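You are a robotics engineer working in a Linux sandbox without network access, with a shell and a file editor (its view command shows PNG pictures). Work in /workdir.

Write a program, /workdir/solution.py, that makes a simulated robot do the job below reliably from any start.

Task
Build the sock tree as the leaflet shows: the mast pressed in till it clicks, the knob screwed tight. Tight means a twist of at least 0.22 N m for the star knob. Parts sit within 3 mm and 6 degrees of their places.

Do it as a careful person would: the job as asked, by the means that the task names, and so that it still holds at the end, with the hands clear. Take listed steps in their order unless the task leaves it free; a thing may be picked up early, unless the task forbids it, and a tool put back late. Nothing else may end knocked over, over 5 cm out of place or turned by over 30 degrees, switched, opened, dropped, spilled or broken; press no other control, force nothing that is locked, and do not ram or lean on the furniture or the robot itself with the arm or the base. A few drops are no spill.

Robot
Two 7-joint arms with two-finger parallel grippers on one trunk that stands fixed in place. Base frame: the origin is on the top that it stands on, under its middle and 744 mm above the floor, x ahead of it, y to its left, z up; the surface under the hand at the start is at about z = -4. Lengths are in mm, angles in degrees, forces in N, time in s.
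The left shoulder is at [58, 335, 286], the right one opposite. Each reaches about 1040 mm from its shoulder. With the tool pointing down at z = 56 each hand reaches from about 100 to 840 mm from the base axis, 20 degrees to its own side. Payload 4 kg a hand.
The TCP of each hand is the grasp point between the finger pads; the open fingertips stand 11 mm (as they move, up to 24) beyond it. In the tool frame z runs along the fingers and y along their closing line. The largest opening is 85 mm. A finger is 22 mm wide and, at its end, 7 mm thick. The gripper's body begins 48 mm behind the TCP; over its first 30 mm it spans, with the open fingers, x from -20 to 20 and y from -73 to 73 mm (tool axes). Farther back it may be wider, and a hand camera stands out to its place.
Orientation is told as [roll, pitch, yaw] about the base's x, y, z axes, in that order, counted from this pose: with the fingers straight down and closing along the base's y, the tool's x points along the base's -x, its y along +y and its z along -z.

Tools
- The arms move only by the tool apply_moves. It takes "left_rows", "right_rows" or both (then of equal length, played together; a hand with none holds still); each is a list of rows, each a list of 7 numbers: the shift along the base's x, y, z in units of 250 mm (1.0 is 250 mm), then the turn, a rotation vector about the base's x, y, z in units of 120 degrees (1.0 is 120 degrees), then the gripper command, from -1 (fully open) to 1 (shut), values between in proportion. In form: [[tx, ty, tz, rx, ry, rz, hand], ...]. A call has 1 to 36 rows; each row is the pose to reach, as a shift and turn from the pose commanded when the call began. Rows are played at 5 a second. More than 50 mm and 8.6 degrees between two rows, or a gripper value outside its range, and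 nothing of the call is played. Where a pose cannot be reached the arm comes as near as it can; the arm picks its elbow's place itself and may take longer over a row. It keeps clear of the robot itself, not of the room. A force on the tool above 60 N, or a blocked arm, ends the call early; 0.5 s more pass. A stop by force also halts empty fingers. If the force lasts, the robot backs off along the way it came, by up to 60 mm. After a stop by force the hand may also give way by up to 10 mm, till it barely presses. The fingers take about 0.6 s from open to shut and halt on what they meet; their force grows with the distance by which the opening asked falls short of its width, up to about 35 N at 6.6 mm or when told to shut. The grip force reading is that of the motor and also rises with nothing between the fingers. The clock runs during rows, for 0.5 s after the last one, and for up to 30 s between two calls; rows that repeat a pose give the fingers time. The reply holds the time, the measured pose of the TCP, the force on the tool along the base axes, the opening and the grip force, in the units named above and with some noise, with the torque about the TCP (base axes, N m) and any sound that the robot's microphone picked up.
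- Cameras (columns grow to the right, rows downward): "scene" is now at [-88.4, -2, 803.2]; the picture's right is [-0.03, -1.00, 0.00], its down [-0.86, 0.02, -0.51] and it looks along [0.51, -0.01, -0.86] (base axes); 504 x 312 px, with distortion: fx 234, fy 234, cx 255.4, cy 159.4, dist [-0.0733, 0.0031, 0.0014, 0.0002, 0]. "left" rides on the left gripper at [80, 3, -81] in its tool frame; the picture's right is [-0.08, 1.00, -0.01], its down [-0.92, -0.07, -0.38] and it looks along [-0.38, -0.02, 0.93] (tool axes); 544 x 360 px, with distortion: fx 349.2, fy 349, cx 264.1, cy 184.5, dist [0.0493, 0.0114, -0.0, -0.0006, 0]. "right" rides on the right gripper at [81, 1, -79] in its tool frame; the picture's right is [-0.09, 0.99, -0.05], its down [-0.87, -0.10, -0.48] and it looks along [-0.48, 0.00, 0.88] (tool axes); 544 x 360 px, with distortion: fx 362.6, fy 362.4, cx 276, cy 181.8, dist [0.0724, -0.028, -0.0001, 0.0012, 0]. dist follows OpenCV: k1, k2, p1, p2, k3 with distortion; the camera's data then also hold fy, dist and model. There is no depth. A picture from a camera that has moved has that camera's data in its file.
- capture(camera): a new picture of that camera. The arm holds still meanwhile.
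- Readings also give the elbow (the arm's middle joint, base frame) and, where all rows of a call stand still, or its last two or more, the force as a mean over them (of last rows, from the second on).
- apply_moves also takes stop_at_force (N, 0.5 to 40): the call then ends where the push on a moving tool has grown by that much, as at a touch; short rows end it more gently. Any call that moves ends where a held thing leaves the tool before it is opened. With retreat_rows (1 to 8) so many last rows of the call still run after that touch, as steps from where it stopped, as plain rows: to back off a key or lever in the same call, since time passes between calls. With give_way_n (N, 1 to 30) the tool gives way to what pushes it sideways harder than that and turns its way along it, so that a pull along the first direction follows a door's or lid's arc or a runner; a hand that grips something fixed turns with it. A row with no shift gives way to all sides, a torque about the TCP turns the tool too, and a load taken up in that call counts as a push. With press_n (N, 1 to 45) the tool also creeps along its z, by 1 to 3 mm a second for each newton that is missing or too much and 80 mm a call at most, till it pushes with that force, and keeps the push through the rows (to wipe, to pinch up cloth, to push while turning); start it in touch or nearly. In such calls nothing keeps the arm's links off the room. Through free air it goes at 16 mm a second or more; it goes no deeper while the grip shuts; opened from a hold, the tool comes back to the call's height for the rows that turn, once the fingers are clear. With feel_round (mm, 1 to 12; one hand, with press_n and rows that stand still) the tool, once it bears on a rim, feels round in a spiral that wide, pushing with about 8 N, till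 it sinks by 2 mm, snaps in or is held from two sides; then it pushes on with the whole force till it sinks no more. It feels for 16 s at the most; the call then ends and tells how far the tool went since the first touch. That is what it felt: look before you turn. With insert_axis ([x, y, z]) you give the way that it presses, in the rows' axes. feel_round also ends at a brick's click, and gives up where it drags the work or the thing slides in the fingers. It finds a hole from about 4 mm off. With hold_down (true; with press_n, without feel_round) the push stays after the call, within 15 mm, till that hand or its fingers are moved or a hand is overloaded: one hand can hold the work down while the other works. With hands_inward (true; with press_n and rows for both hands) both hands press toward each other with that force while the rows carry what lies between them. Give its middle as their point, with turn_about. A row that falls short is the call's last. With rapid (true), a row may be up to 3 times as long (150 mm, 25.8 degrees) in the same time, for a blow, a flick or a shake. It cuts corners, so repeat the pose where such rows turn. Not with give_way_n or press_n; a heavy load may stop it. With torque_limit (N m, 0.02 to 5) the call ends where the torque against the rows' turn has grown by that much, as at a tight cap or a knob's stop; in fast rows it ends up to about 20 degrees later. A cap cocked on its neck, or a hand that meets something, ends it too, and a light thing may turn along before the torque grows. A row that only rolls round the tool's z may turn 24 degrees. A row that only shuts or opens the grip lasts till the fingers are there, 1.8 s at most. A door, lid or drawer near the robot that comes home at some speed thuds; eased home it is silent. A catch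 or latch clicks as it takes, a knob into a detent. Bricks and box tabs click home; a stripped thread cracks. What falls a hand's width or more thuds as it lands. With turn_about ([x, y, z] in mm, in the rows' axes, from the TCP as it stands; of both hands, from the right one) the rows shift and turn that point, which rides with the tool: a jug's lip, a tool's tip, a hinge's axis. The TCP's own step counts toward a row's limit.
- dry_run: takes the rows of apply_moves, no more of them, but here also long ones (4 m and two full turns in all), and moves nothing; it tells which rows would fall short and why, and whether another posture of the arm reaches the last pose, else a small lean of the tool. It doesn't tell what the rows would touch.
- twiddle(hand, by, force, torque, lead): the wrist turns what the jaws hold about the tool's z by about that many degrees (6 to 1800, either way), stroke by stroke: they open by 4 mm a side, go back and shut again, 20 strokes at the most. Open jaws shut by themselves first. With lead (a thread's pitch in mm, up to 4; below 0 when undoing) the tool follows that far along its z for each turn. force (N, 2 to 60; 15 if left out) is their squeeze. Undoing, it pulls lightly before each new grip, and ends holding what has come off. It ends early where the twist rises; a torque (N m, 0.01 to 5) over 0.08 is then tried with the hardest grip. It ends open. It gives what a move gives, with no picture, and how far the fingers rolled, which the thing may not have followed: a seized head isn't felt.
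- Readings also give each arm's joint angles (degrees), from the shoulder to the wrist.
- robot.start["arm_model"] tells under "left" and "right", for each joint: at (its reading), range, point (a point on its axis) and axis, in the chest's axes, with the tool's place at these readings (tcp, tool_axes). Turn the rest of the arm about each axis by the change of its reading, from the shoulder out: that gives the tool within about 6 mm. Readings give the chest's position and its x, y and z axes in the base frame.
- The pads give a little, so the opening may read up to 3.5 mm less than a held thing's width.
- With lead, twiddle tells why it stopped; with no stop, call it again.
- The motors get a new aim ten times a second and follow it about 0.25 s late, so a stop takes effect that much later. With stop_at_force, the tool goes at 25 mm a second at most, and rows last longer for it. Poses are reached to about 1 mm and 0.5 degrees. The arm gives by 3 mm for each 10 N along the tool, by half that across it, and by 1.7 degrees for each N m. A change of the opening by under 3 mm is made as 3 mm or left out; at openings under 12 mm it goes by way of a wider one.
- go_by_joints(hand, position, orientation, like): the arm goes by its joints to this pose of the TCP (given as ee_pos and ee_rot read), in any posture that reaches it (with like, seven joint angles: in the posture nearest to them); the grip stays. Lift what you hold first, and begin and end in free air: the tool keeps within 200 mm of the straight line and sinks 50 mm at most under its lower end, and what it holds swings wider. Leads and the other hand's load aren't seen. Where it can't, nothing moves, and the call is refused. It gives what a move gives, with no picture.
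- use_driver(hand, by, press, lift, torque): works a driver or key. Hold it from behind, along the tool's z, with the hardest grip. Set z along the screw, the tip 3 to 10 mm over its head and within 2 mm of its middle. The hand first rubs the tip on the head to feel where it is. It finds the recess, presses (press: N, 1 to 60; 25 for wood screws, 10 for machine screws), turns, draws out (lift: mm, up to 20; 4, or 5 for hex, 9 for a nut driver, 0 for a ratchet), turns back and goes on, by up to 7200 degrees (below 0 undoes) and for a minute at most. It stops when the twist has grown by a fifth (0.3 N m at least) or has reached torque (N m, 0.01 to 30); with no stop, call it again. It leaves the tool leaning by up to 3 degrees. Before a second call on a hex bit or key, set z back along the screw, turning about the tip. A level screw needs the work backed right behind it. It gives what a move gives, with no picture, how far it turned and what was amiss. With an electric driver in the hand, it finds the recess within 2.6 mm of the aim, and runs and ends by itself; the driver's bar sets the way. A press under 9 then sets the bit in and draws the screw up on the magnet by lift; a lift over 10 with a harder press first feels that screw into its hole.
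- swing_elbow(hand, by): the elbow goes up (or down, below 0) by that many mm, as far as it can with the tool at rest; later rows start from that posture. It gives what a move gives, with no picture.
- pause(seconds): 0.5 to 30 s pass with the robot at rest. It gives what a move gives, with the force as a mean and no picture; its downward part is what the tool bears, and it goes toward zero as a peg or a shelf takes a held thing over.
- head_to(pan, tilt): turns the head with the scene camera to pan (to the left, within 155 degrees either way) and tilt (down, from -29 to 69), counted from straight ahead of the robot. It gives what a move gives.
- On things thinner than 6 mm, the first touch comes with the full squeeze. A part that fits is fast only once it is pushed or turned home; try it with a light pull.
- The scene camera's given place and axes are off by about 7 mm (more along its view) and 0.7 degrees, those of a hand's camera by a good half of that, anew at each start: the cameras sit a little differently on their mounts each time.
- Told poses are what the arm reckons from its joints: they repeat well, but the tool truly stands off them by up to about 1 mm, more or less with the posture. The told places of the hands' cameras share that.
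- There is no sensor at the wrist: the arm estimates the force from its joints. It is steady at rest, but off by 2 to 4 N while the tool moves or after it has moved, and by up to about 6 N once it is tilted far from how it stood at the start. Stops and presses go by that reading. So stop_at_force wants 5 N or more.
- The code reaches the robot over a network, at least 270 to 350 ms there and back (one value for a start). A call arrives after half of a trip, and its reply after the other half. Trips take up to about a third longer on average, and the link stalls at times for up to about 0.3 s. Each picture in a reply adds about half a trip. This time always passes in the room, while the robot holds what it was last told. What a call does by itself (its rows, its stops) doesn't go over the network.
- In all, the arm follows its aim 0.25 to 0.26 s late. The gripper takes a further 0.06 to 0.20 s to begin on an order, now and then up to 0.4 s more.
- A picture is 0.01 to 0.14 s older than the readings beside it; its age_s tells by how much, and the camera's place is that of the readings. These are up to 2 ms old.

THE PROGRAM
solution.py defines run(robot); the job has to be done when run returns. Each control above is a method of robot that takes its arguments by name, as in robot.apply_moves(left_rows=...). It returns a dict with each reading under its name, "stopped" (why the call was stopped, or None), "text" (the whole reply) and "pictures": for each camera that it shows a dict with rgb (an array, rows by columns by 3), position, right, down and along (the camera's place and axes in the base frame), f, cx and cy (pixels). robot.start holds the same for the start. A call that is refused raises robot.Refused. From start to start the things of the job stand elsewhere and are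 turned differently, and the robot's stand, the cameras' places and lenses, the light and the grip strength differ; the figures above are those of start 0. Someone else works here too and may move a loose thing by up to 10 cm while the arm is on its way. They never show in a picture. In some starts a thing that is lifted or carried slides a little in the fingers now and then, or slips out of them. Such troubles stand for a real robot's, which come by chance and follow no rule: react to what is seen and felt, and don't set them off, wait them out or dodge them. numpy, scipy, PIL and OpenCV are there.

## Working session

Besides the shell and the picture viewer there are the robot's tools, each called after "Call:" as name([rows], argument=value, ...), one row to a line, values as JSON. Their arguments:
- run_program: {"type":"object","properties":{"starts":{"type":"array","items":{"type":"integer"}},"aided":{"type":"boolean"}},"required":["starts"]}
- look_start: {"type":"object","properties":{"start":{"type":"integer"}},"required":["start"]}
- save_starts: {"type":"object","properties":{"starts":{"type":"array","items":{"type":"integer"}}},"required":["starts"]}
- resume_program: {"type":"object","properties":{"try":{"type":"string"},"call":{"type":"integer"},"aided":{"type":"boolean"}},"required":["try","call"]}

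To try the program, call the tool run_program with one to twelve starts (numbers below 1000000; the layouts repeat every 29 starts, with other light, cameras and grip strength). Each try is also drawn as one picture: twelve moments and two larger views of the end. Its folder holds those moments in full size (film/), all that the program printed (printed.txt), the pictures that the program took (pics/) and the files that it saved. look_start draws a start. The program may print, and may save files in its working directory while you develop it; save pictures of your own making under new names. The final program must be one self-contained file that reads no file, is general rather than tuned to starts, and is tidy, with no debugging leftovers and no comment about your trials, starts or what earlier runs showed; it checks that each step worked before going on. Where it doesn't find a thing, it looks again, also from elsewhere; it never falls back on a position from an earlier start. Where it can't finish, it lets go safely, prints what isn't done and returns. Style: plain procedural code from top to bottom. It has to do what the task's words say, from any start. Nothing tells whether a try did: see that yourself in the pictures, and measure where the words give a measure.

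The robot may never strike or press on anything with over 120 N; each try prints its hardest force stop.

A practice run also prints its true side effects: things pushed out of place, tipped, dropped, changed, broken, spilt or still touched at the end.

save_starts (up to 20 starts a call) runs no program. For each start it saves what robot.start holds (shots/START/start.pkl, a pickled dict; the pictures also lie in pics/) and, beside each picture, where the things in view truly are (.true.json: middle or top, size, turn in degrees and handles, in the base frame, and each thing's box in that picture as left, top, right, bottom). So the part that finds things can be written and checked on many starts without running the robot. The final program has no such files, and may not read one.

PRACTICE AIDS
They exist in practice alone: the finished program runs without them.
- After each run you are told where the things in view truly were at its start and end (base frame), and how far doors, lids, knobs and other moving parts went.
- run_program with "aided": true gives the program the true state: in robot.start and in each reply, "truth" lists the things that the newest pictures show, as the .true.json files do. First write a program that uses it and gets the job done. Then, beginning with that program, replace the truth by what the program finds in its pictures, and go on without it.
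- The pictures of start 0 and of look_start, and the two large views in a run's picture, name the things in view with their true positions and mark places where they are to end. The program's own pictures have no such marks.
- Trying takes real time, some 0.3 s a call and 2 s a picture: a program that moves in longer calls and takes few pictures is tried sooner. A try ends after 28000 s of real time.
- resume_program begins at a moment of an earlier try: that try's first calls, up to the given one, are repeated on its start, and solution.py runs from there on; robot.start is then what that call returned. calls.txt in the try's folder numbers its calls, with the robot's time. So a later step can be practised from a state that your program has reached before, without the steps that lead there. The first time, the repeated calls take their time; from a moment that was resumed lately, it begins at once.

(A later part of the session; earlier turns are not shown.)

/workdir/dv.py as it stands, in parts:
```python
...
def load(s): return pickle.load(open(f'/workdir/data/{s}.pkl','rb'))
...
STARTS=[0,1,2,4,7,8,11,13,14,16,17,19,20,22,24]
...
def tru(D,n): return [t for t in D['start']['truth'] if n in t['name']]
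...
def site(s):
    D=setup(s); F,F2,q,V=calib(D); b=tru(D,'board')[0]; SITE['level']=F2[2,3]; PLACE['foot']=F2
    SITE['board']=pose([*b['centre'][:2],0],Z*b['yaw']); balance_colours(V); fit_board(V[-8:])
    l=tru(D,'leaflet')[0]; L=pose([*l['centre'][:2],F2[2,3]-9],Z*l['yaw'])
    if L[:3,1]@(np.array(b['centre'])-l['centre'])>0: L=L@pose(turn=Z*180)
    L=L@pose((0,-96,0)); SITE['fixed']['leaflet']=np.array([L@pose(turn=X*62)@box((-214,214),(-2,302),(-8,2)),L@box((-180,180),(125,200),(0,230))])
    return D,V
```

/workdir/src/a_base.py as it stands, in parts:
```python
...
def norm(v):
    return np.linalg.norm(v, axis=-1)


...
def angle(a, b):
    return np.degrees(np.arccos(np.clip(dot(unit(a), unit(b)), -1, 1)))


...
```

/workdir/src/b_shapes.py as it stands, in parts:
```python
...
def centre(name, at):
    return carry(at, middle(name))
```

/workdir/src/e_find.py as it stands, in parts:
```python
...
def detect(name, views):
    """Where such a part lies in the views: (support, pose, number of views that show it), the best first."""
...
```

```bash
cd /workdir && cat src/c_see.py
```

```text
# ---------------------------------------------------------------- pictures

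def make_view(picture, camera):
    """A picture with its lens, the camera's pose and the boxes of the hand that may be in its way."""
    view = dict(picture, camera=camera, own=np.zeros((0, 4, 4)))
    view["eye"] = frame(picture["position"], picture["along"], picture["right"])
    if camera in HANDS:
        view["tool"], view["opening"] = tool_pose(camera), opening_of(camera)
        view["own"] = view["tool"] @ finger_boxes(view["opening"])
    return develop(view)


def develop(view):
    """Brings a view in line with what is known of its camera's place and colour cast."""
    gain = SITE["gain"].get(view["camera"], np.full(3, 1 / 128))
    view["image"] = cv2.GaussianBlur((view["rgb"] * gain).astype(np.float32), (0, 0), 0.7)
    if view["camera"] in HANDS:
        view["eye"] = view["tool"] @ MOUNT[view["camera"]]
    return view


def snap(camera):
    return make_view(RIG["robot"].capture(camera=camera)["pictures"][camera], camera)


def distort(view, x, y):
    k1, k2, p1, p2, k3 = view["dist"]
    r2 = np.minimum(x * x + y * y, 3.0)
    radial = 1 + r2 * (k1 + r2 * (k2 + r2 * k3))
    return np.stack([x * radial + 2 * p1 * x * y + p2 * (r2 + 2 * x * x),
                     y * radial + 2 * p2 * x * y + p1 * (r2 + 2 * y * y)], -1)


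def project(view, points, eye=None):
    eye = view["eye"] if eye is None else eye
    local = (points - eye[:3, 3]) @ eye[:3, :3]
    flat = np.clip(local[..., :2] / np.maximum(local[..., 2:], 1e-3), -4, 4)
    return distort(view, flat[..., 0], flat[..., 1]) * (view["f"], view["fy"]) + (view["cx"], view["cy"])


def rays(view, pixels):
    wanted = (np.asarray(pixels, float) - (view["cx"], view["cy"])) / (view["f"], view["fy"])
    flat = wanted
    for _ in range(12):
        flat = flat + wanted - distort(view, flat[..., 0], flat[..., 1])
    return unit(np.concatenate([flat, np.ones_like(flat[..., :1])], -1) @ view["eye"][:3, :3].T)


def at_height(view, pixels, height):
    eye, way = view["eye"][:3, 3], rays(view, pixels)
    return eye + way * (height - eye[2]) / np.minimum(way[..., 2:], -1e-3)


def sample(image, pixels):
    """The picture's values between its pixels."""
    flat = pixels.reshape(-1, 2).astype(np.float32)
    padded = np.zeros((len(flat) // 1024 + 1, 1024, 2), np.float32)
    padded.reshape(-1, 2)[:len(flat)] = flat
    values = cv2.remap(image, padded, None, cv2.INTER_LINEAR, borderMode=cv2.BORDER_REPLICATE)
    return values.reshape(-1, *image.shape[2:])[:len(flat)].reshape(pixels.shape[:-1] + image.shape[2:])


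def in_picture(view, pixels, margin=3):
    return ((pixels > margin) & (pixels < np.array(view["rgb"].shape[1::-1]) - 1 - margin)).all(-1)


def behind(points, eye, solids):
    """Which points are hidden from the eye by convex solids, each given by its planes."""
    if not len(solids) or not len(points):
        return np.zeros(len(points), bool)
    planes = np.concatenate(solids)
    firsts = np.cumsum([0] + [len(solid) for solid in solids[:-1]])
    near = points @ planes[:, :3].T + planes[:, 3] + 0.1 * norm(planes[:, :3])
    far = planes[:, :3] @ eye + planes[:, 3]
    crossing = near / (near - far + 1e-12)
    enters = np.maximum.reduceat(np.where(near > far, crossing, 0), firsts, 1)
    leaves = np.minimum.reduceat(np.where(near > far, 1, crossing), firsts, 1)
    return (np.maximum(enters, 0) < np.minimum(leaves, 1)).any(1)


def box_solids(boxes, grow=1.0):
    sides = inv(boxes)[:, :3]
    planes = np.concatenate([sides, -sides], 1)
    planes[..., 3] -= 1 + grow * norm(planes[..., :3])
    return list(planes)


def in_sight(view, points, blockers=(), grow=2.0):
    solids = box_solids(view["own"], grow) + list(blockers)
    return in_picture(view, project(view, points)) & ~behind(points, view["eye"][:3, 3], solids)


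def likeness(rgb, colour):
    """From 0 to 1, how well values fit a colour. The board's grey is (1, 1, 1)."""
    red, green, blue = np.moveaxis(np.log(np.maximum(rgb, 0) + 0.06), -1, 0)
    if colour == "teal":
        measure = ((green + blue) / 2 - red - 0.05) / 0.25
    elif colour == "red":
        measure = (red - green - np.maximum(green - blue, 0) - 0.35) / 0.25
    elif colour == "wood":
        measure = (red - blue - 0.1) / 0.2
    elif colour == "white":
        measure = (0.4 - np.abs(red - blue) - np.abs(red - green) / 2) / 0.15
    else:
        measure = np.ones_like(red)
    return np.clip(measure, 0, 1)


# ---------------------------------------------------------------- fitting shapes to pictures

def visible_edges(form, at, view, blockers=()):
    """The edge points that the view shows: their numbers, pixels, outward normals, and which are outline."""
    eye = carry(inv(at), view["eye"][:3, 3])
    toward = unit(eye - form["points"])
    one, two = dot(toward, form["faces"]), dot(toward, form["other faces"])
    outline = (np.maximum(one, two) > 0) & (np.minimum(one, two) <= 0)
    outline &= (form["colour"] != "hole") | (one > 0.3)
    crease = (np.minimum(one, two) > 0.25) & (dot(form["faces"], form["other faces"]) < 0.5)
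    index = np.nonzero(outline | crease)[0]
    index = index[in_sight(view, carry(at, form["points"][index]), blockers)]
    lifted = form["points"][index] + 0.15 * form["outward"][index] * (form["colour"][index] != "hole")[:, None]
    index = index[~behind(lifted, eye, form["solids"])]
    points = form["points"][index]
    pixels = project(view, carry(at, points))
    tangents = project(view, carry(at, points + form["tangents"][index])) - pixels
    normals = unit(tangents[:, ::-1] * (1, -1))
    outward = project(view, carry(at, points + form["outward"][index])) - pixels
    return index, pixels, normals * np.where(dot(normals, outward) < 0, -1, 1)[:, None], outline[index]


def contrast(change, level):
    """The strength of a change of colour; a change of hue counts for more than a shadow's."""
    relative = change / (level + 0.15)
    shade = relative.mean(-1)
    return np.sqrt(shade ** 2 + 4 * ((relative - shade[..., None]) ** 2).sum(-1))


def match_edges(form, at, view, reach, blockers=()):
    """Looks for each visible edge point along its normal, up to reach pixels either way."""
    index, pixels, normals, outline = visible_edges(form, at, view, blockers)
    steps = np.arange(-np.ceil(reach) - 3, np.ceil(reach) + 3.1, 0.5)
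    lines = pixels[:, None] + normals[:, None] * steps[:, None]
    sideways = (normals[:, ::-1] * (1.2, -1.2))[:, None]
    strips = sample(view["image"], np.array([lines - sideways, lines, lines + sideways]))
    profile = strips.mean(0)
    level = profile.mean(1, keepdims=True)
    strength = contrast(profile[:, 7:-3] - profile[:, 3:-7], level) / 2
    skew = contrast(strips[2, :, 6:-6] - strips[0, :, 6:-6], level) / 2.4
    before, peak, after = strength[:, :-2], strength[:, 1:-1], strength[:, 2:]
    inner, outer, steps = profile[:, 2:-10], profile[:, 10:-2], steps[6:-6]
    worth = np.clip((peak - 1.5 * skew) / (peak + 0.015), 0, 1) * (peak >= before) * (peak > after)
    for colour in set(form["colour"][index]):
        these = form["colour"][index] == colour
        if colour == "hole":
            worth[these] *= inner[these].sum(-1) > outer[these].sum(-1)
        else:
            worth[these] *= 0.15 + 0.85 * likeness(inner[these], colour)
            if colour in ("teal", "red", "wood"):
                worth[these & outline] *= 1 - 0.3 * likeness(outer[these & outline], colour)
    best = np.arange(len(index)), (worth * np.exp(-0.5 * (steps / reach) ** 2)).argmax(1)
    bend = np.minimum(before[best] + after[best] - 2 * peak[best], -1e-9)
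    offset = steps[best[1]] + np.clip(0.25 * (before[best] - after[best]) / bend, -0.5, 0.5)
    return dict(view=view, index=index, points=form["points"][index], normals=normals, offset=offset,
                found=pixels + normals * offset[:, None], worth=worth[best], outline=outline)


def misses(match, at, eye=None):
    return dot(project(match["view"], carry(at, match["points"]), eye) - match["found"], match["normals"])


def settle(residuals, worth, start, spread, width):
    """Robust least squares. The unknowns are expected within their spread of zero."""
    x = np.array(start, float)
    for _ in range(3):
        now = residuals(x)
        slope = np.array([residuals(x + 0.01 * step) - now for step in np.eye(len(x))]) / 0.01
        weighted = slope * worth / (1 + (now / width) ** 2) ** 2 / max(width, 1.0) ** 2
        x -= np.linalg.solve(weighted @ slope.T + np.diag(1 / np.square(spread)), weighted @ now + x / np.square(spread))
    return x


def support(matches):
    """From 0 to 1, how much of a shape's outline the pictures bear out."""
    hits = np.concatenate([(m["worth"] * np.exp(-0.5 * (m["offset"] / 1.2) ** 2))[m["outline"]] for m in matches])
    return hits.sum() / (len(hits) + 8)


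def fit(form, at, views, reaches=(8, 5, 3, 2, 2), spread=(5, 5, 5, 5, 5, 5), blockers=(), pivot=None):
    """Moves a shape till its edges lie on the pictures'. Gives its pose and its support.

    The spread tells how far it may shift along, and turn about, the axes of the pivot
    (the base's axes through the shape's middle, if none is given); two more numbers
    let it stretch by so many percent along the first two.
    """
    pivot = pose(carry(at, form["points"].mean(0))) if pivot is None else pivot
    rest, x = inv(pivot) @ at, np.zeros(len(spread))

    def moved(x):
        stretch = np.ones(4)
        stretch[:len(x) - 6] += x[6:] / 100
        return pivot @ pose(x[:3], x[3:6]) * stretch @ rest

    for reach in reaches:
        matches = [match_edges(form, moved(x), view, reach, blockers) for view in views]
        worth = np.concatenate([m["worth"] * np.where(m["outline"], 1, 0.3) for m in matches])
        x = settle(lambda x: np.concatenate([misses(m, moved(x)) for m in matches]), worth, x, spread, 0.7 * reach)
    return moved(x), support([match_edges(form, moved(x), view, 2, blockers) for view in views])


def calibrate(views, foot):
    """Finds, from views of the foot, its pose, the kit's scale and how the hand cameras really sit."""
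    form, told = shape("foot"), dict(MOUNT)
    spread = np.array([20, 20, 20, 0.02, 0.02, 20, 10] + [1.5, 1.5, 1.5, 0.15, 0.15, 0.15] * 2)
    x = np.zeros(len(spread))

    def state(x):
        at = foot @ pose(x[:3], x[3:6]) @ np.diag([1 + x[6] / 100] * 3 + [1])
        return at, {hand: told[hand] @ pose(x[k:k + 3], x[k + 3:k + 6]) for hand, k in zip(HANDS, (7, 13))}

    def residuals(x):
        at, mounts = state(x)
        return np.concatenate([misses(m, at, m["view"]["tool"] @ mounts[m["view"]["camera"]]) for m in matches])

    for reach in (14, 10, 6, 4, 2, 2):
        at, mounts = state(x)
        matches = [match_edges(form, at, dict(view, eye=view["tool"] @ mounts[view["camera"]]), reach) for view in views]
        x = settle(residuals, np.concatenate([m["worth"] for m in matches]), x, spread, 0.7 * reach)
    MOUNT.update(state(x)[1])
    SITE["scale"] *= 1 + x[6] / 100
    return foot @ pose(x[:3], x[3:6]), support(matches)
```

```bash
cd /workdir && cat src/d_move.py
```

```text
# ---------------------------------------------------------------- the robot's own shape and reach

def fingertip(opening):
    """How far the fingertips stand beyond the TCP."""
    return np.sqrt(57.0 ** 2 - (opening / 2 - 6) ** 2) - 32.8


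def finger_boxes(opening):
    tip, inner, boxes = fingertip(opening), opening / 2, []
    for s in (1, -1):
        boxes += [box((-11, 11), (s * inner, s * (inner + 7)), (tip - 38, tip)),
                  box((-9, 9), (s * (inner + 7), s * (inner + 13)), (tip - 38, tip - 6)),
                  box((-18, 18), (s * (inner + 1), s * (inner + 32)), (tip - 58, tip - 37)),
                  beam((0, s * (inner + 25), tip - 46), (0, s * (60 + inner / 6), -72 - inner / 2), 20, 8)]
    return np.array(boxes)


def hand_boxes(opening):
    """Fingers, palm, body, camera, wrist collar and wrist, in the tool frame."""
    return np.array([*finger_boxes(opening),
                     box((-20, 20), (-42, 42), (-85, -47)), box((-58, 40), (-42, 42), (-145, -80)),
                     box((60, 102), (-22, 22), (-122, -76)), box((0, 80), (-48, 48), (-172, -144)),
                     box((-42, 42), (-42, 42), (-260, -145)), box((-55, 55), (-55, 55), (-355, -260))])


def joint_frames(hand, joints):
    """The tool's pose, and each joint's axis and point, at these joint angles."""
    model = RIG["arm_model"][hand]
    chain = pose(RIG["chest position"])
    axes, points = np.zeros((7, 3)), np.zeros((7, 3))
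    for i, (axis, point, by) in enumerate(zip(model["axis"], model["point"], joints - model["at"])):
        axes[i], points[i] = chain[:3, :3] @ axis, carry(chain, point)
        step = pose(turn=np.multiply(axis, by))
        step[:3, 3] = point - step[:3, :3] @ point
        chain = chain @ step
    tool = pose(model["tcp"])
    tool[:3, :3] = np.transpose(model["tool_axes"])
    return chain @ tool, axes, points


def link_boxes(axes, points):
    return [beam(points[1], points[3], 62, 52, axes[3]), beam(points[3], points[5], 55, 45, axes[3])]


def shoulder(hand):
    return np.array([60.0, 330.0 * SIDE[hand], 286.0])


def strain(hand, tools):
    """How awkward tool poses are with the elbow up: 0 is easy, 100 or more is out of reach."""
    z, x = tools[..., :3, 2], tools[..., :3, 0]
    span = tools[..., :3, 3] - 310 * z - shoulder(hand)
    far = norm(span)
    lead = np.minimum((421 ** 2 - 314 ** 2 + far ** 2) / (2 * far), 420)[..., None]
    upper = lead * unit(span) + np.sqrt(421 ** 2 - lead ** 2) * unit(across(Z, unit(span)))
    fore = unit(span - upper)
    bend = angle(fore, z)
    twist = angle(across(z, fore), -across(upper, fore))
    roll = angle(x, across(fore, z))
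    shares = np.array([(far - 670) / 57, (320 - far) / 60, (bend - 98) / 15, (45 - bend) / 23,
                       (twist - 80) / 45, (roll - 130) / 36])
    return (np.clip(shares, 0, 1) ** 2).sum(0) + 100.0 * (shares.max(0) > 1)


def follow(hand, path, joints):
    """Follows a path with the least joint motion, as the arm does.

    Gives the last joint angles and the links' boxes on the way, or None where the arm cannot follow.
    """
    low, high = np.transpose(RIG["arm_model"][hand]["range"])
    low, high = np.minimum(low + 3, joints - 0.5), np.maximum(high - 3, joints + 0.5)
    tool, axes, points = joint_frames(hand, joints)
    links = []
    for goal in path:
        before = joints
        for _ in range(2):
            turn = cv2.Rodrigues(goal[:3, :3] @ tool[:3, :3].T)[0].ravel()
            miss = np.concatenate([goal[:3, 3] - tool[:3, 3], 200 * turn])
            slope = np.vstack([np.cross(axes, tool[:3, 3] - points).T, 200 * axes.T])
            joints = joints + np.degrees(slope.T @ np.linalg.solve(slope @ slope.T + 9 * np.eye(6), miss))
            tool, axes, points = joint_frames(hand, joints)
        if (norm(goal[:3, 3] - tool[:3, 3]) > 2 or np.abs(joints - before).max() > 30
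                or (joints < low).any() or (joints > high).any()):
            return None
        links.append(link_boxes(axes, points))
    return joints, np.array(links)


# ---------------------------------------------------------------- moving

def call(control, **arguments):
    reply = getattr(RIG["robot"], control)(**arguments)
    RIG.update(reply)
    return reply


def tool_pose(hand):
    result = pose(RIG[hand + "_ee_pos"])
    result[:3, :3] = Rotation.from_euler("xyz", RIG[hand + "_ee_rot"], degrees=True).as_matrix()
    return result @ DOWN


def joints_of(hand):
    return np.array(RIG[hand + "_joint angles"], float)


def opening_of(hand):
    return float(np.clip(RIG[hand + "_opening"], 0, WIDE))


def row(hand, shift=(0, 0, 0), turn=(0, 0, 0)):
    return [*map(float, np.divide(shift, 250)), *map(float, np.divide(turn, 120)), 1 - 2 * JAWS[hand] / WIDE]


def play(hand, rows, **options):
    return call("apply_moves", **{hand + "_rows": rows}, **options)


def set_jaws(hand, opening):
    JAWS[hand] = float(np.clip(opening, 0, WIDE))
    play(hand, [row(hand)])


def lean_and_yaw(tool):
    """A tool pose as six numbers: its place, its lean from straight down and its yaw."""
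    lean = unit(np.cross(-Z, tool[:3, 2])) * angle(-Z, tool[:3, 2])
    level = pose(turn=-lean) @ tool @ DOWN
    return np.array([*tool[:3, 3], *lean[:2], np.degrees(np.arctan2(level[1, 0], level[0, 0]))])


def tool_from(six):
    return pose(six[:3], (six[3], six[4], 0)) @ pose(turn=Z * six[5]) @ DOWN


def through(stations, step):
    """The tool poses, one for each row, on straight legs between stations of six numbers each."""
    path = []
    for a, b in zip(stations, stations[1:]):
        samples = [tool_from(a + (b - a) * share) for share in (0, 0.01, 0.5, 0.51, 0.99, 1)]
        turn = 100 * max(norm(turn_between(samples[k], samples[k + 1])) for k in (0, 2, 4))
        count = int(np.ceil(max(norm(b[:3] - a[:3]) / step, turn / 8.2)))
        path += [tool_from(a + (b - a) * k / count) for k in range(1, count + 1)]
    return path or [tool_from(stations[-1])]


def line(start, goal, step):
    a, b = lean_and_yaw(start), lean_and_yaw(goal)
    b[5] = a[5] + (b[5] - a[5] + 180) % 360 - 180
    return through([a, b], step)


def drive(hand, path, **options):
    """Plays a path; tells whether it ran to its end."""
    start = tool_pose(hand)
    for first in range(0, len(path), 36):
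        part = path[first:first + 36]
        rows = [row(hand, goal[:3, 3] - start[:3, 3], turn_between(start, goal)) for goal in part]
        if play(hand, rows, **options)["stopped"]:
            return False
        start = part[-1]
    return True


def slide(hand, goal, step=25.0, **options):
    """A short straight move that comes to rest."""
    return drive(hand, line(tool_pose(hand), goal, step) + [goal], **options)


def load_boxes(hand):
    """The hand and what it holds, in the tool frame."""
    boxes = hand_boxes(opening_of(hand))
    if hand in HELD:
        name, seat = HELD[hand]
        boxes = np.concatenate([boxes, seat @ shape(name)["boxes"]])
    return boxes


def room_boxes(without=()):
    """What stands fixed and the parts that no hand holds."""
    held = [name for name, _ in HELD.values()]
    parts = [at @ shape(name)["boxes"] for name, at in PLACE.items() if name not in (*without, *held)]
    return np.concatenate([*SITE["fixed"].values(), *parts])


def obstacles(hand, without=()):
    other = OTHER[hand]
    links = link_boxes(*joint_frames(other, joints_of(other))[1:])
    return np.concatenate([room_boxes(without), tool_pose(other) @ load_boxes(other), links])


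def within_reach(hand, six):
    """The station drawn toward the shoulder, or off it, at the same height till the wrist gets there."""
    span = carry(tool_from(six), -310 * Z) - shoulder(hand)
    level = norm(span[:2])
    wanted = np.clip(level, 300, np.sqrt(max(705 ** 2 - span[2] ** 2, 300 ** 2)))
    return six + np.r_[span[:2] * (wanted / level - 1), np.zeros(4)]


def ways(hand, start, goal):
    """Lists of stations from start to goal, the low and direct ones first."""
    a, b = lean_and_yaw(start), lean_and_yaw(goal)
    short = (b[5] - a[5] + 180) % 360 - 180
    top = max(a[2], b[2])
    heights = [top] + [height for height in (110, 170, 240, 310, 380) if height > top + 20]
    ends = [np.r_[b[:5], a[5] + turn] for turn in (short, short - np.copysign(360, short))]
    for b in ends:
        yield [a, b]
        for height in heights:
            yield [a, *(within_reach(hand, np.r_[end[:2], height, end[3:]]) for end in (a, b)), b]
    random = np.random.default_rng(0)
    for trial in range(40):
        b, height = ends[trial % 2], random.choice(heights)
        middle = (a + b) / 2 * [1, 1, 0, 0.3, 0.3, 1] + random.normal(0, (100, 100, 0, 10, 10, 30))
        stations = [within_reach(hand, np.r_[six[:2], height, six[3:]]) for six in (a, middle, b)]
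        yield [a, *stations, b]


def route(hand, goal, onward=None):
    """A clear path to the goal from which the arm can go straight on to a further pose, or None."""
    start, load, others = tool_pose(hand), load_boxes(hand), obstacles(hand)
    first, last = gaps(np.array([start @ load, goal @ load]), others)
    if last < 2:
        return None
    tail = [] if onward is None else line(goal, onward, 30)
    for stations in ways(hand, start, goal):
        path = through(stations, 32 if hand in HELD else 45)
        fine = np.array(through(stations, 15))
        needed = np.minimum(first + 0.15 * norm(fine[:, :3, 3] - start[:3, 3]),
                            last + 0.15 * norm(fine[:, :3, 3] - goal[:3, 3]))
        if (gaps(fine[:, None] @ load, others, 20.0) < np.minimum(needed - 1.5, 18)).any():
            continue
        followed = follow(hand, path + tail, joints_of(hand))
        if followed and gaps(followed[1][:, 1:], others).min() > 8:
            return path
    return None


def lift_elbow(hand):
    """Brings the elbow up again when it has drifted to one side."""
    span = unit(carry(tool_pose(hand), -310 * Z) - shoulder(hand))
    if angle(across(RIG[hand + "_elbow"] - shoulder(hand), span), across(Z, span)) > 28:
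        try:
            call("swing_elbow", hand=hand, by=200)
        except RIG["robot"].Refused:
            pass


def travel(hand, goal, onward=None):
    """Goes to the goal through free air; tells whether it got there."""
    path = route(hand, goal, onward)
    if path is None:
        lift_elbow(hand)
        path = route(hand, goal, onward)
    if path is None or not drive(hand, path + [goal]):
        return False
    here = tool_pose(hand)
    return norm(here[:3, 3] - goal[:3, 3]) < 5 and norm(turn_between(here, goal)) < 3


def park(hand):
    """Takes an empty hand up and out to its own side."""
    goal = tool_from([430, 450 * SIDE[hand], 340, 0, 0, 170 * SIDE[hand]])
    if norm(tool_pose(hand)[:3, 3] - goal[:3, 3]) > 10:
        travel(hand, goal)
        lift_elbow(hand)
```

```bash
cd /workdir && cat src/e_find.py; cat dv.py; cat collect.py
```

```text
# ---------------------------------------------------------------- finding things in pictures

def edge_map(views, height, cell):
    """The pictures' edges laid onto a level plane: its grid, and each edge's strength and doubled direction."""
    seen = np.concatenate([at_height(view, square(0.5, x=0.5, y=0.5) * view["rgb"].shape[1::-1], height) for view in views])
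    low, high = np.maximum(seen.min(0)[:2], (-150, -800)), np.minimum(seen.max(0)[:2], (1100, 800))
    x, y = np.meshgrid(*(np.arange(a, max(b, a + 100), cell) for a, b in zip(low, high)))
    grid = np.stack([x, y, np.full_like(x, height)], -1)
    total, count = np.zeros(x.shape, complex), np.zeros(x.shape)
    for view in views:
        pixels = project(view, grid)
        flat = np.log(sample(cv2.GaussianBlur(view["image"], (0, 0), 0.7), pixels) + 0.15)
        flat = 2 * flat - 1.4 * flat.mean(-1, keepdims=True)
        slope = cv2.Sobel(flat, -1, 1, 0) / 8 + 1j * cv2.Sobel(flat, -1, 0, 1) / 8
        doubled = (slope ** 2).sum(-1)
        total += in_picture(view, pixels) * doubled / (np.abs(doubled) + 0.04 ** 2)
        count += in_picture(view, pixels)
    field = total / np.maximum(count, 1)
    return grid, np.dstack([field.real, field.imag]).astype(np.float32)


def outline_places(views, height, outline, yaws, cell, most):
    """The level poses at which an outline best lies on the pictures' edges."""
    grid, field = edge_map(views, height, cell)
    field = cv2.GaussianBlur(field, (0, 0), 0.8)
    corners = (outline[:, 0] + 1j * outline[:, 1]) / cell
    sides = [(a, b - a, int(abs(b - a)) + 1) for a, b in zip(corners, np.roll(corners, -1))]
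    points = np.concatenate([a + side * (np.arange(count) + 0.5) / count for a, side, count in sides])
    normals = np.concatenate([np.full(count, 1j * side / abs(side)) for _, side, count in sides])
    half = int(np.abs(points).max()) + 2
    field = np.pad(field, ((half, half), (half, half), (0, 0)))
    scores = []
    for spin in np.exp(1j * np.radians(yaws)):
        spots, doubled = np.round(points * spin) + half * (1 + 1j), (normals * spin) ** 2
        pattern = np.zeros((2 * half + 1, 2 * half + 1, 2), np.float32)
        np.add.at(pattern, (spots.imag.astype(int), spots.real.astype(int)), np.c_[doubled.real, doubled.imag])
        scores.append(cv2.matchTemplate(field, pattern, cv2.TM_CCORR) / len(points))
    best, yaw = np.max(scores, 0), np.array(yaws)[np.argmax(scores, 0)]
    peaks = (best == cv2.dilate(best, np.ones((11, 11)))) & (best > 0.12)
    return [pose(grid[peaks][k], Z * yaw[peaks][k]) for k in np.argsort(-best[peaks])[:most]]


def blobs(view, colour, height, least, most):
    """The middle pixels of the patches of a colour whose area, at that height, is within these bounds."""
    mask = (likeness(cv2.GaussianBlur(view["image"], (0, 0), 0.7), colour) > 0.35).astype(np.uint8)
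    _, _, stats, middles = cv2.connectedComponentsWithStats(mask)
    depth = dot(at_height(view, middles[1:], height) - view["eye"][:3, 3], view["eye"][:3, 2])
    area = stats[1:, cv2.CC_STAT_AREA] * (depth / view["f"]) ** 2
    return middles[1:][(area > least) & (area < most) & (depth < 650)]


def guesses(name, view):
    """Lists of poses in which the part may lie, one list for each spot that looks like it."""
    scale, level = SITE["scale"], SITE["level"]
    over, sideways = pose(turn=X * 180), pose(turn=X * 90)

    def lying(spot, turns):
        return [pose(spot, Z * yaw) @ tipped @ pose(-middle(name)) for tipped, yaws in turns for yaw in yaws]

    if name == "hub":
        spots = at_height(view, blobs(view, "teal", level + 15, 700, 7000), level + 12)
        return [lying(spot, [(pose(), range(0, 90, 18)), (sideways, range(0, 180, 20))]) for spot in spots]
    if name == "knob":
        spots = at_height(view, blobs(view, "red", level + 12, 300, 1800), level + 11)
        return [lying(spot, [(pose(), (0, 20, 40)), (over, (0, 20, 40)), (sideways, range(0, 360, 30))]) for spot in spots]
    if name == "disc":
        spots = outline_places([view], level + 4, ring(26.4 * scale), [0], 2.0, 4)
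        return [lying(spot[:3, 3] + 4 * Z, [(pose(), [0]), (over, [0])]) for spot in spots]
    if name == "mast":
        spots = outline_places([view], level + 18, oblong(84, 11) * scale, range(0, 180, 3), 2.5, 4)
        return [[spot @ pose(turn=Y * turn) @ pose(-Z * (84 * scale + off)) for turn in (90, -90) for off in (-10, 0, 10, 20)]
                for spot in spots]
    found = []
    for pegs in itertools.permutations(blobs(view, "teal", level + 15, 6, 260)[:24], 2):
        poses = []
        for roll, heights in ((90, (3, 3)), (-90, (3, 3)), (0, (39, 39)), (0, (26, 18))):
            inner, outer = (at_height(view, peg, level + height) for peg, height in zip(pegs, heights))
            if abs(norm(outer - inner) / (scale * (PEGS[1] - PEGS[0])) - 1) < 0.15:
                along = unit(outer - inner)
                poses.append(frame((inner + outer) / 2, across(Z, along), along) @ pose(turn=X * roll)
                             @ pose(-scale * np.array([np.mean(PEGS), 0, 18.5])))
        found += [poses] if poses else []
    return found


def on_table(name, at):
    """Whether a part would lie near the board, at a sensible height and not in the leaflet's print."""
    spot = centre(name, at)
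    u, v, height = carry(inv(SITE["board"]), spot)
    return abs(u) < 620 and abs(v) < 380 and -25 < height < 70


def same_spot(name, a, b):
    if kind(name) == "arm":
        ends = np.outer(PEGS, X) + 15 * Z
        return norm(carry(a, ends).mean(0) - carry(b, ends).mean(0)) < 14 and angle(a[:3, 0], b[:3, 0]) % 165 < 15
    return norm(centre(name, a) - centre(name, b)) < 30


def detect(name, views):
    """Where such a part lies in the views: (support, pose, number of views that show it), the best first."""
    form, found = shape(name), []
    blockers = box_solids(SITE["fixed"]["leaflet"][:1])

    def showing(at):
        points = carry(at, form["points"][::7])
        return [view for view in views if in_sight(view, points, blockers).mean() > 0.5]

    for view in views:
        for poses in guesses(name, view):
            poses = [at for at in poses if on_table(name, at) and in_sight(view, centre(name, at)[None], blockers)[0]]
            tried = sorted((fit(form, at, [view], (6, 4, 2), (5, 5, 3, 3, 3, 8)) for at in poses), key=lambda t: -t[1])
            for at, first in tried[:3]:
                if first < max(0.3, tried[0][1] - 0.08) or not showing(at):
                    continue
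                used = sorted(showing(at), key=lambda v: norm(v["eye"][:3, 3] - at[:3, 3]))[:4]
                ray = unit(centre(name, at) - view["eye"][:3, 3])
                at = max((shifted(at, ray * by) for by in (0, -5, 5, -10, 10, -16, 16)),
                         key=lambda at: support([match_edges(form, at, v, 2, blockers) for v in used]))
                at, score = fit(form, at, used, (4, 3, 2, 2), blockers=blockers)
                if on_table(name, at):
                    found.append((score, at, len(used)))
    distinct = []
    for item in sorted(found, key=lambda item: -item[0]):
        if not any(same_spot(name, item[1], kept[1]) for kept in distinct):
            distinct.append(item)
    return distinct


def rough_board(view):
    """The board's pose in a picture of the head's camera: a grey oblong with wood all round, or None."""
    rim, outward = (shape("board")[key][shape("board")["piece"] == 0] for key in ("points", "faces"))
    rated = []
    for at in outline_places([view], 0, oblong(355, 153), range(0, 180, 2), 10.0, 12):
        inside, outside = (np.log(sample(view["image"], project(view, carry(at, rim + outward * by))) + 0.05) for by in (-26, 22))
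        warmer = (outside - inside) @ (1, 0, -1)
        rated.append((np.mean(warmer > 0.12), at))
    score, at = max(rated, key=lambda item: item[0], default=(0, None))
    return at if score > 0.55 else None


def balance_colours(views):
    """Sets each hand camera's gains so that the board comes out as (1, 1, 1)."""
    points = carry(SITE["board"], list(itertools.product(range(-320, 321, 10), range(-120, 121, 10), [0])))
    for hand in HANDS:
        greys = [sample(v["rgb"], project(v, points[in_sight(v, points)])) for v in views if v["camera"] == hand]
        SITE["gain"][hand] = 1 / np.median(np.concatenate(greys), 0)
    for view in views:
        develop(view)


def fit_board(views):
    """Fits the board with its rack and notes it, and the table under it, as fixed things."""
    spread = (15, 15, 0.02, 0.01, 0.01, 3, 3, 3)
    starts = [SITE["board"] @ pose((0, 0, SITE["level"] - SITE["board"][2, 3]), Z * turn) for turn in (0, 180)]
    at, _ = max((fit(shape("board"), at, views, (20, 12, 6, 3, 2), spread, pivot=at) for at in starts), key=lambda t: t[1])
    SITE["board"] = frame(at[:3, 3], Z, at[:3, 0])
    SITE["fixed"]["board"] = at @ shape("board")["boxes"]
    SITE["fixed"]["table"] = [box((-2000, 2000), (-2000, 2000), (-200, SITE["level"] - BOARD_THICK))]


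def fit_leaflet(views):
    """Finds the leaflet, which leans back on its easel beside the board; tells whether it did."""
    tried = []
    for turn, u, v in itertools.product((0, 180), range(-160, 161, 40), (195, 225, 260)):
        stand = SITE["board"] @ pose(turn=Z * turn) @ pose((u, v, -BOARD_THICK))
        tried.append(fit(shape("leaflet"), stand @ pose(turn=X * 62), views, (20, 12, 5), (40, 40, 0.1, 0.1, 0.02, 8), pivot=stand))
    at, score = max((fit(shape("leaflet"), at, views, (10, 6, 3, 2), (9, 9, 1, 0.3, 0.3, 3))
                     for at, _ in sorted(tried, key=lambda t: -t[1])[:6]), key=lambda t: t[1])
    stand = frame(at[:3, 3], Z, at[:3, 0])
    SITE["fixed"]["leaflet"] = np.array([at @ box((-214, 214), (-2, 302), (-8, 2)), stand @ box((-180, 180), (125, 200), (0, 230))])
    return score


def rough_foot(views):
    """The foot's pose, with a first idea of the kit's scale, or None."""
    tried = []
    for scale in (0.92, 0.97, 1.02, 1.07):
        form = make_shape(KIT["foot"], scale, 3.0)
        for spot in outline_places(views, SITE["level"] + 10, ring(74.4 * scale), [0], 3.0, 2):
            for yaw in (0, 22, 45, 67):
                at = spot @ pose(-10 * Z, Z * yaw)
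                tried.append((*fit(form, at, views, (8, 5, 3), (8, 8, 8, 0.01, 0.01, 15)), scale))
    at, score, SITE["scale"] = max(tried, key=lambda t: t[1], default=(None, 0, 1.0))
    return at, score


import pickle,cv2,numpy as np
def load(s): return pickle.load(open(f'/workdir/data/{s}.pkl','rb'))
def grid(ims,cols,out='tmp/a.png',sc=1):
    ims=[cv2.resize(i,None,fx=sc,fy=sc,interpolation=cv2.INTER_AREA) if sc!=1 else i for i in ims]
    while len(ims)%cols: ims.append(ims[0]*0)
    cv2.imwrite('/workdir/'+out,np.vstack([np.hstack(ims[i:i+cols]) for i in range(0,len(ims),cols)]))
def bgr(c): return c['rgb'][:,:,::-1].copy()
STARTS=[0,1,2,4,7,8,11,13,14,16,17,19,20,22,24]
import glob,time
def source(parts='abcd'):
    s=''.join(open(f).read() for f in sorted(glob.glob('/workdir/src/*.py')) if f.split('/')[-1][0] in parts)
    return s
exec(compile(source('abcdefgh'),'solution','exec'))
def mkview(c):
    h=c['hand']; v=dict(c,camera=h,own=np.zeros((0,4,4)),eye=frame(c['position'],c['along'],c['right']))
    if h!='scene':
        v['tool']=v['eye']@inv(TOLD[h]); v['own']=v['tool']@finger_boxes(c['opening'])
    return develop(v)
def tru(D,n): return [t for t in D['start']['truth'] if n in t['name']]
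TOLD={}
def setup(s):
    D=load(s); RIG.update(D['start']); SITE.clear(); PLACE.clear(); SITE.update(gain={},scale=1.0,fixed={})
    for h in HANDS:
        M=[inv(c['tool'])@frame(c['position'],c['along'],c['right']) for c in D['foot']+D['close'] if c['hand']==h]
        c=D['start']['pictures'][h]; TOLD[h]=MOUNT[h]=inv(tool_pose(h))@frame(c['position'],c['along'],c['right']); D['M'+h]=M
    return D
def draw(v,items,sc=1,crop=None,blockers=()):
    im=bgr(v); im=cv2.convertScaleAbs(im,alpha=min(2,130/np.median(im))); im=cv2.resize(im,None,fx=sc,fy=sc,interpolation=cv2.INTER_CUBIC); allp=[]
    for form,at in items:
        i,px,n,o=visible_edges(form,at,v,blockers); allp.append(px)
        for p,oo in zip(px,o):
            q=tuple(np.round(((p+.5)*sc-.5)*16).astype(int)); cv2.circle(im,q,12 if sc>1 else 4,(255,0,255) if oo else (0,200,0),-1,cv2.LINE_AA,4)
    if crop:
        p=np.concatenate(allp); c=(p.min(0)+p.max(0))/2*sc if len(p) else (0,0)
        im=cv2.getRectSubPix(im,crop,(float(int(c[0]))+.5,float(int(c[1]))+.5))
    return im
def calib(D):
    f=tru(D,'foot')[0]; F=pose([*f['centre'][:2],f['foot_top_z'][0]],Z*f['yaw']); SITE['scale']=f['size'][0]/150
    V=[mkview(c) for c in D['foot']+D['survey']]
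    for h in HANDS:
        px=[]
        for v in V:
            if v['camera']==h:
                P=carry(F,np.c_[ring(100,60),np.zeros(60)]); px.append(sample(v['rgb'].astype(np.float32),project(v,P[in_sight(v,P)])))
        SITE['gain'][h]=1/np.median(np.concatenate(px),0)
    V=[develop(v) for v in V]
    F2,q=calibrate(V,F); V=[develop(v) for v in V]
    return F,F2,q,V
np.set_printoptions(suppress=True,precision=1,linewidth=200)
def site(s):
    D=setup(s); F,F2,q,V=calib(D); b=tru(D,'board')[0]; SITE['level']=F2[2,3]; PLACE['foot']=F2
    SITE['board']=pose([*b['centre'][:2],0],Z*b['yaw']); balance_colours(V); fit_board(V[-8:])
    l=tru(D,'leaflet')[0]; L=pose([*l['centre'][:2],F2[2,3]-9],Z*l['yaw'])
    if L[:3,1]@(np.array(b['centre'])-l['centre'])>0: L=L@pose(turn=Z*180)
    L=L@pose((0,-96,0)); SITE['fixed']['leaflet']=np.array([L@pose(turn=X*62)@box((-214,214),(-2,302),(-8,2)),L@box((-180,180),(125,200),(0,230))])
    return D,V
import pickle,time
TB={}
def shape(name): return TB[name]
def snap(h):
    c=dict(RIG['robot'].capture(camera=h)['pictures'][h]); c['hand']=h
    if h!='scene': c['tool']=tool_pose(h); c['opening']=opening_of(h)
    return c
def view_poses(hand,target,distance,sights,yaws=range(0,360,30)):
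    out=[]
    for sight in sights:
        for yaw in yaws:
            out.append(frame(target-distance*sight,sight,heading(yaw))@pose(turn=(-4,0,0))@inv(MOUNT[hand]))
    return np.array(out)
def look(hands,target,distance,sights,avoid=(),yaws=range(0,360,30)):
    cands=[]
    for h in hands:
        P=view_poses(h,np.array(target,float),distance,[s for s in sights if all(angle(s,a)>24 for a in avoid)],yaws); here=tool_pose(h)
        if not len(P): continue
        st=strain(h,P)
        for p,s in zip(P,st):
            if s<100: cands.append((s+norm(turn_between(here,p))/90+norm(p[:3,3]-here[:3,3])/500+angle((p@MOUNT[h])[:3,2],-Z)/30,h,p))
    cands.sort(key=lambda c:c[0])
    n=0
    for _,h,p in cands:
        if gaps((p@load_boxes(h))[None],obstacles(h))[0]<15: continue
        n+=1
        if n>5: break
        if travel(h,p): return snap(h)
        print('travel failed',h,lean_and_yaw(p).round(),RIG['stopped'],joints_of(h))
    print('no look',hands,target)
def sight(tilt,az): return -Z*np.cos(np.radians(tilt))+heading(az)*np.sin(np.radians(tilt))
def run(robot):
    RIG.update(robot.start,robot=robot)
    D={'start':robot.start}
    for h in HANDS:
        JAWS[h]=WIDE; c=robot.start['pictures'][h]
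        MOUNT[h]=inv(tool_pose(h))@frame(c['position'],c['along'],c['right'])
    T=robot.start['truth']
    g=lambda n:[t for t in T if n in t['name']]
    P=lambda t:pose(t['centre'],Z*t['yaw'])
    b=g('board')[0]; l=g('leaflet')[0]; f=g('foot')[0]; zt=b['foot_top_z'][0]; zb=f['foot_top_z'][0]
    L=P(l); L[2,3]=zt
    if L[:3,1]@(np.array(b['centre'])-l['centre'])<0: L=L@pose(turn=Z*180)
    B=P(b); B[2,3]=zb
    if B[:3,0]@(np.array(b['centre'])-g('mast')[0]['centre'])<0: B=B@pose(turn=Z*180)
    SITE['fixed']={'t':np.array([box((-2000,2000),(-2000,2000),(-100,zb+35)),L@beam((0,96,0),(0,-40,268),215,6),L@box((-170,170),(-96,-30),(0,200)),box((-110,10),(-55,55),(0,900)),B@box((620,1500),(-1000,1000),(0,400)),box((10,110),(280,380),(0,200)),box((10,110),(-380,-280),(0,200))])}
    t0=time.time()
    for h in HANDS: park(h)
    D['scene']=[snap('scene')]
    call('head_to',pan=0,tilt=55); D['scene'].append(snap('scene'))
    D['foot']=[];D['survey']=[];D['close']=[]
    fc=np.array(f['centre'])
    S0=[sight(0,0)]+[sight(t,a) for t in(15,28) for a in range(0,360,45)]
    for h in HANDS:
        az=np.degrees(np.arctan2(*(fc-shoulder(h))[1::-1]))
        for yaw,lean in((az+180-110,(30,az+70)),(az+180,(30,az)),(az+180+110,(30,az-70)),(az+180+60,(5,az+180))):
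            R=tool_from([0,0,0,*(np.cross(-Z,heading(lean[1]))*lean[0])[:2],yaw])
            C=R@MOUNT[h]@pose(turn=(4,0,0)); p=shifted(R,fc-carry(C,Z*240))
            if travel(h,p): D['foot'].append(snap(h))
            else: print('calib view failed',h,yaw-az,strain(h,p))
        for u,v in ((100,-90),(100,90),(330,90),(330,-90)):
            c=look([h],carry(B,(-u*SIDE[h],v,0)),400,S0)
            if c: D['survey'].append(c)
        for t in (g('mast')+g('hub')+g('disc')+g('knob') if h=='left' else g('drying')):
            av=[]
            for k in range(2):
                c=look([h],t['centre'],250 if 'mast' in t['name'] else 215,S0,av)
                if c: c['of']=t; D['close'].append(c); av.append(unit(np.array(t['centre'])-c['position']))
        park(h)
    pickle.dump(D,open('data.pkl','wb'))
    print('cpu',time.process_time(),'wall',time.time()-t0)
```

View /workdir/start0/pics/000_scene.png

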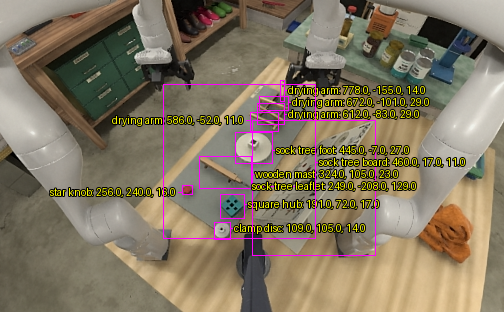

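```bash
cd /workdir && ls start0 start0/pics shots | head -80; cat shots/0/pics/000_scene.true.json | python3 -c "
import json,sys
for t in json.load(sys.stdin): print(t)"; ls tmp | head -50
```

```text
shots:
0
1
10
11
12
13
14
15
16
17
18
19
2
20
21
22
23
24
25
26
27
28
3
4
5
6
7
8
9

start0:
pics

start0/pics:
000_left.json
000_left.png
000_right.json
000_right.png
000_scene.json
000_scene.png
time_s
things
a.png
all.txt
b.png
cams.py
grip.py
m0.png
m1.png
m2.png
m3.png
mont.py
obs.pkl
t1.py
t2.py
t3.py
t4.py
t5.py
t6.py
```

```bash
cd /workdir && cat > tmp/t7.py <<'EOF'
import sys; sys.path.insert(0,'/workdir')
from dv import *
names=sys.argv[1].split(','); starts=[int(a) for a in sys.argv[2:]] or STARTS
for s in starts:
    D,V=site(s); SV=V[len(D['foot']):]
    for n in names:
        t0=time.time(); F=detect(n,SV); dt=time.time()-t0
        T=tru(D,'drying' if n=='arm' else n)
        out=[]
        for sc,at,k in F[:len(T)+2]:
            c=centre(n,at); d=min(T,key=lambda t:norm(c-t['centre'])); 
            out.append(f"{sc:.2f}/{k} d{norm(c-d['centre']):.0f} t{angle(at[:3,2],Z):.0f}/{d.get('tilt',0):.0f}")
        print(s,n,f'{dt:.1f}s',len(T),' | '.join(out),flush=True)
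EOF
(./py tmp/t7.py hub,knob,disc,mast,arm 0 1 2 4 7 8 11 > tmp/o1.txt 2>&1 &) ; ./py tmp/t7.py hub,knob,disc,mast,arm 13 14 16 17 19 20 22 24 > tmp/o2.txt 2>&1; sleep 5; cat tmp/o1.txt tmp/o2.txt | sort -k2,2 -s
```

```text
0 arm 5.7s 4 0.58/4 d1 t0/0 | 0.56/4 d1 t0/0 | 0.50/4 d1 t89/90 | 0.37/2 d0 t13/12
1 arm 5.3s 4 0.63/3 d0 t1/0 | 0.63/3 d1 t86/90 | 0.48/4 d1 t84/90 | 0.36/2 d75 t3/0 | 0.35/2 d65 t9/0 | 0.34/2 d60 t2/0
2 arm 12.2s 4 0.58/3 d1 t1/1 | 0.57/3 d3 t1/0 | 0.52/2 d3 t89/90 | 0.43/2 d2 t95/90 | 0.29/4 d74 t1/1 | 0.28/4 d75 t1/0
4 arm 2.8s 4 0.59/4 d1 t90/90 | 0.46/2 d4 t90/94 | 0.45/2 d3 t12/12 | 0.43/2 d5 t9/12 | 0.29/2 d10 t9/12 | 0.29/3 d84 t9/12
7 arm 4.6s 4 0.57/3 d0 t89/90 | 0.49/2 d1 t90/91 | 0.47/3 d0 t85/90 | 0.41/4 d1 t103/90
8 arm 4.2s 4 0.58/3 d0 t89/90 | 0.57/3 d1 t1/0 | 0.48/3 d2 t84/90 | 0.41/2 d1 t12/12
11 arm 3.3s 4 0.59/3 d1 t0/0 | 0.45/3 d2 t100/90 | 0.42/3 d1 t83/90 | 0.41/3 d2 t95/90 | 0.29/4 d73 t0/0
13 arm 6.9s 4 0.59/4 d1 t87/90 | 0.55/3 d1 t88/90 | 0.48/3 d1 t9/9 | 0.33/4 d1 t104/108
14 arm 4.9s 4 0.61/2 d1 t90/90 | 0.51/4 d1 t12/12 | 0.49/4 d2 t98/90 | 0.48/3 d1 t2/0
16 arm 3.6s 4 0.51/4 d2 t89/90 | 0.49/3 d1 t5/4 | 0.47/3 d2 t94/98 | 0.47/4 d2 t89/90 | 0.28/3 d10 t7/4
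17 arm 7.8s 4 0.63/3 d1 t1/1 | 0.58/3 d1 t0/0 | 0.46/3 d2 t94/90 | 0.40/3 d4 t83/90
19 arm 6.6s 4 0.64/3 d1 t91/90 | 0.59/4 d1 t0/0 | 0.55/4 d1 t89/90 | 0.31/3 d85 t0/0 | 0.29/2 d2 t88/90
20 arm 6.4s 4 0.51/4 d2 t1/0 | 0.51/4 d2 t0/0 | 0.49/4 d1 t88/90 | 0.35/4 d33 t0/0 | 0.33/2 d2 t13/12
22 arm 9.8s 4 0.60/3 d1 t1/2 | 0.54/3 d1 t1/2 | 0.52/3 d1 t92/90 | 0.40/2 d1 t103/107 | 0.36/4 d45 t1/2
24 arm 6.7s 4 0.62/4 d1 t0/0 | 0.58/3 d1 t86/90 | 0.58/3 d1 t11/11 | 0.50/3 d3 t94/90
0 disc 2.1s 1 0.58/3 d11 t174/0
1 disc 1.3s 1 0.63/3 d0 t0/0
2 disc 2.2s 1 0.64/4 d10 t174/0
4 disc 1.5s 1 0.65/3 d1 t0/0
7 disc 1.2s 1 0.67/2 d2 t1/0
8 disc 1.1s 1 0.68/3 d1 t0/0
11 disc 1.5s 1 0.60/3 d1 t1/0
13 disc 1.7s 1 0.58/4 d8 t174/0
14 disc 1.2s 1 0.67/3 d1 t0/0
16 disc 2.2s 1 0.65/3 d1 t0/0
17 disc 2.4s 1 0.41/4 d1 t8/18
19 disc 2.5s 1 0.62/4 d2 t0/0
20 disc 2.1s 1 0.68/3 d1 t0/0
22 disc 1.9s 1 0.58/2 d11 t175/0
24 disc 1.9s 1 0.64/4 d2 t1/0
0 hub 1.2s 1 0.65/3 d0 t2/0
1 hub 2.9s 1 0.72/4 d1 t1/0
2 hub 1.7s 1 0.70/3 d2 t1/0
4 hub 2.0s 1 0.74/3 d0 t1/0
7 hub 3.0s 1 0.69/3 d2 t2/0
8 hub 1.4s 1 0.66/3 d1 t12/12
11 hub 2.8s 1 0.65/4 d0 t1/0
13 hub 2.5s 1 0.60/4 d1 t1/0
14 hub 1.0s 1 0.72/1 d1 t8/9
16 hub 3.5s 1 0.72/4 d1 t1/0
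17 hub 2.6s 1 0.71/4 d2 t0/0
19 hub 2.3s 1 0.67/4 d1 t1/0
20 hub 1.6s 1 0.65/3 d1 t1/0
22 hub 1.9s 1 0.62/2 d2 t1/0
24 hub 1.3s 1 0.69/2 d1 t12/12
0 knob 2.2s 1 0.54/3 d1 t0/0
1 knob 0.8s 1 
2 knob 1.9s 1 0.51/3 d2 t1/0
4 knob 1.5s 1 0.67/3 d1 t1/0
7 knob 0.4s 1 
8 knob 0.8s 1 0.55/2 d1 t2/0
11 knob 0.5s 1 
13 knob 2.2s 1 0.48/4 d1 t1/0
14 knob 1.5s 1 0.53/3 d1 t2/0
16 knob 2.2s 1 0.53/4 d2 t0/0
17 knob 2.3s 1 0.60/4 d3 t0/0
19 knob 1.6s 1 0.57/3 d1 t0/0
20 knob 3.9s 1 0.59/4 d2 t1/0
22 knob 2.2s 1 0.42/3 d1 t2/0
24 knob 1.6s 1 0.48/4 d2 t0/0
0 mast 9.9s 1 0.53/4 d1 t90/90 | 0.46/3 d62 t90/90 | 0.30/4 d36 t90/90
1 mast 16.0s 1 0.58/2 d173 t79/90 | 0.57/4 d1 t90/90 | 0.55/2 d258 t102/90
2 mast 12.3s 1 0.56/3 d2 t93/93 | 0.47/3 d283 t100/93 | 0.44/3 d59 t87/93
4 mast 13.8s 1 0.63/4 d1 t90/90 | 0.44/3 d308 t93/90 | 0.44/2 d42 t90/90
7 mast 11.7s 1 0.61/4 d2 t90/90 | 0.52/4 d65 t90/90 | 0.36/4 d39 t90/90
8 mast 11.4s 1 0.60/4 d1 t90/90 | 0.49/3 d65 t90/90 | 0.34/2 d37 t90/90
11 mast 10.3s 1 0.55/4 d1 t90/90 | 0.39/3 d37 t90/90 | 0.33/4 d434 t90/90
13 mast 14.4s 1 0.56/4 d2 t90/90 | 0.44/2 d240 t91/90 | 0.43/3 d60 t90/90
14 mast 14.3s 1 0.60/4 d1 t92/92 | 0.51/3 d65 t88/92
16 mast 13.1s 1 0.58/4 d1 t90/90 | 0.45/2 d63 t90/90 | 0.40/3 d33 t90/90
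17 mast 19.1s 1 0.57/3 d1 t90/90 | 0.45/3 d61 t91/90 | 0.37/3 d362 t90/90
19 mast 11.0s 1 0.63/3 d2 t92/92 | 0.56/3 d67 t88/92
20 mast 10.2s 1 0.66/4 d1 t92/92 | 0.51/4 d64 t88/92 | 0.39/1 d735 t91/92
22 mast 16.3s 1 0.52/4 d2 t90/90 | 0.17/1 d773 t90/90
24 mast 9.2s 1 0.54/4 d1 t90/90 | 0.44/3 d66 t90/90
```

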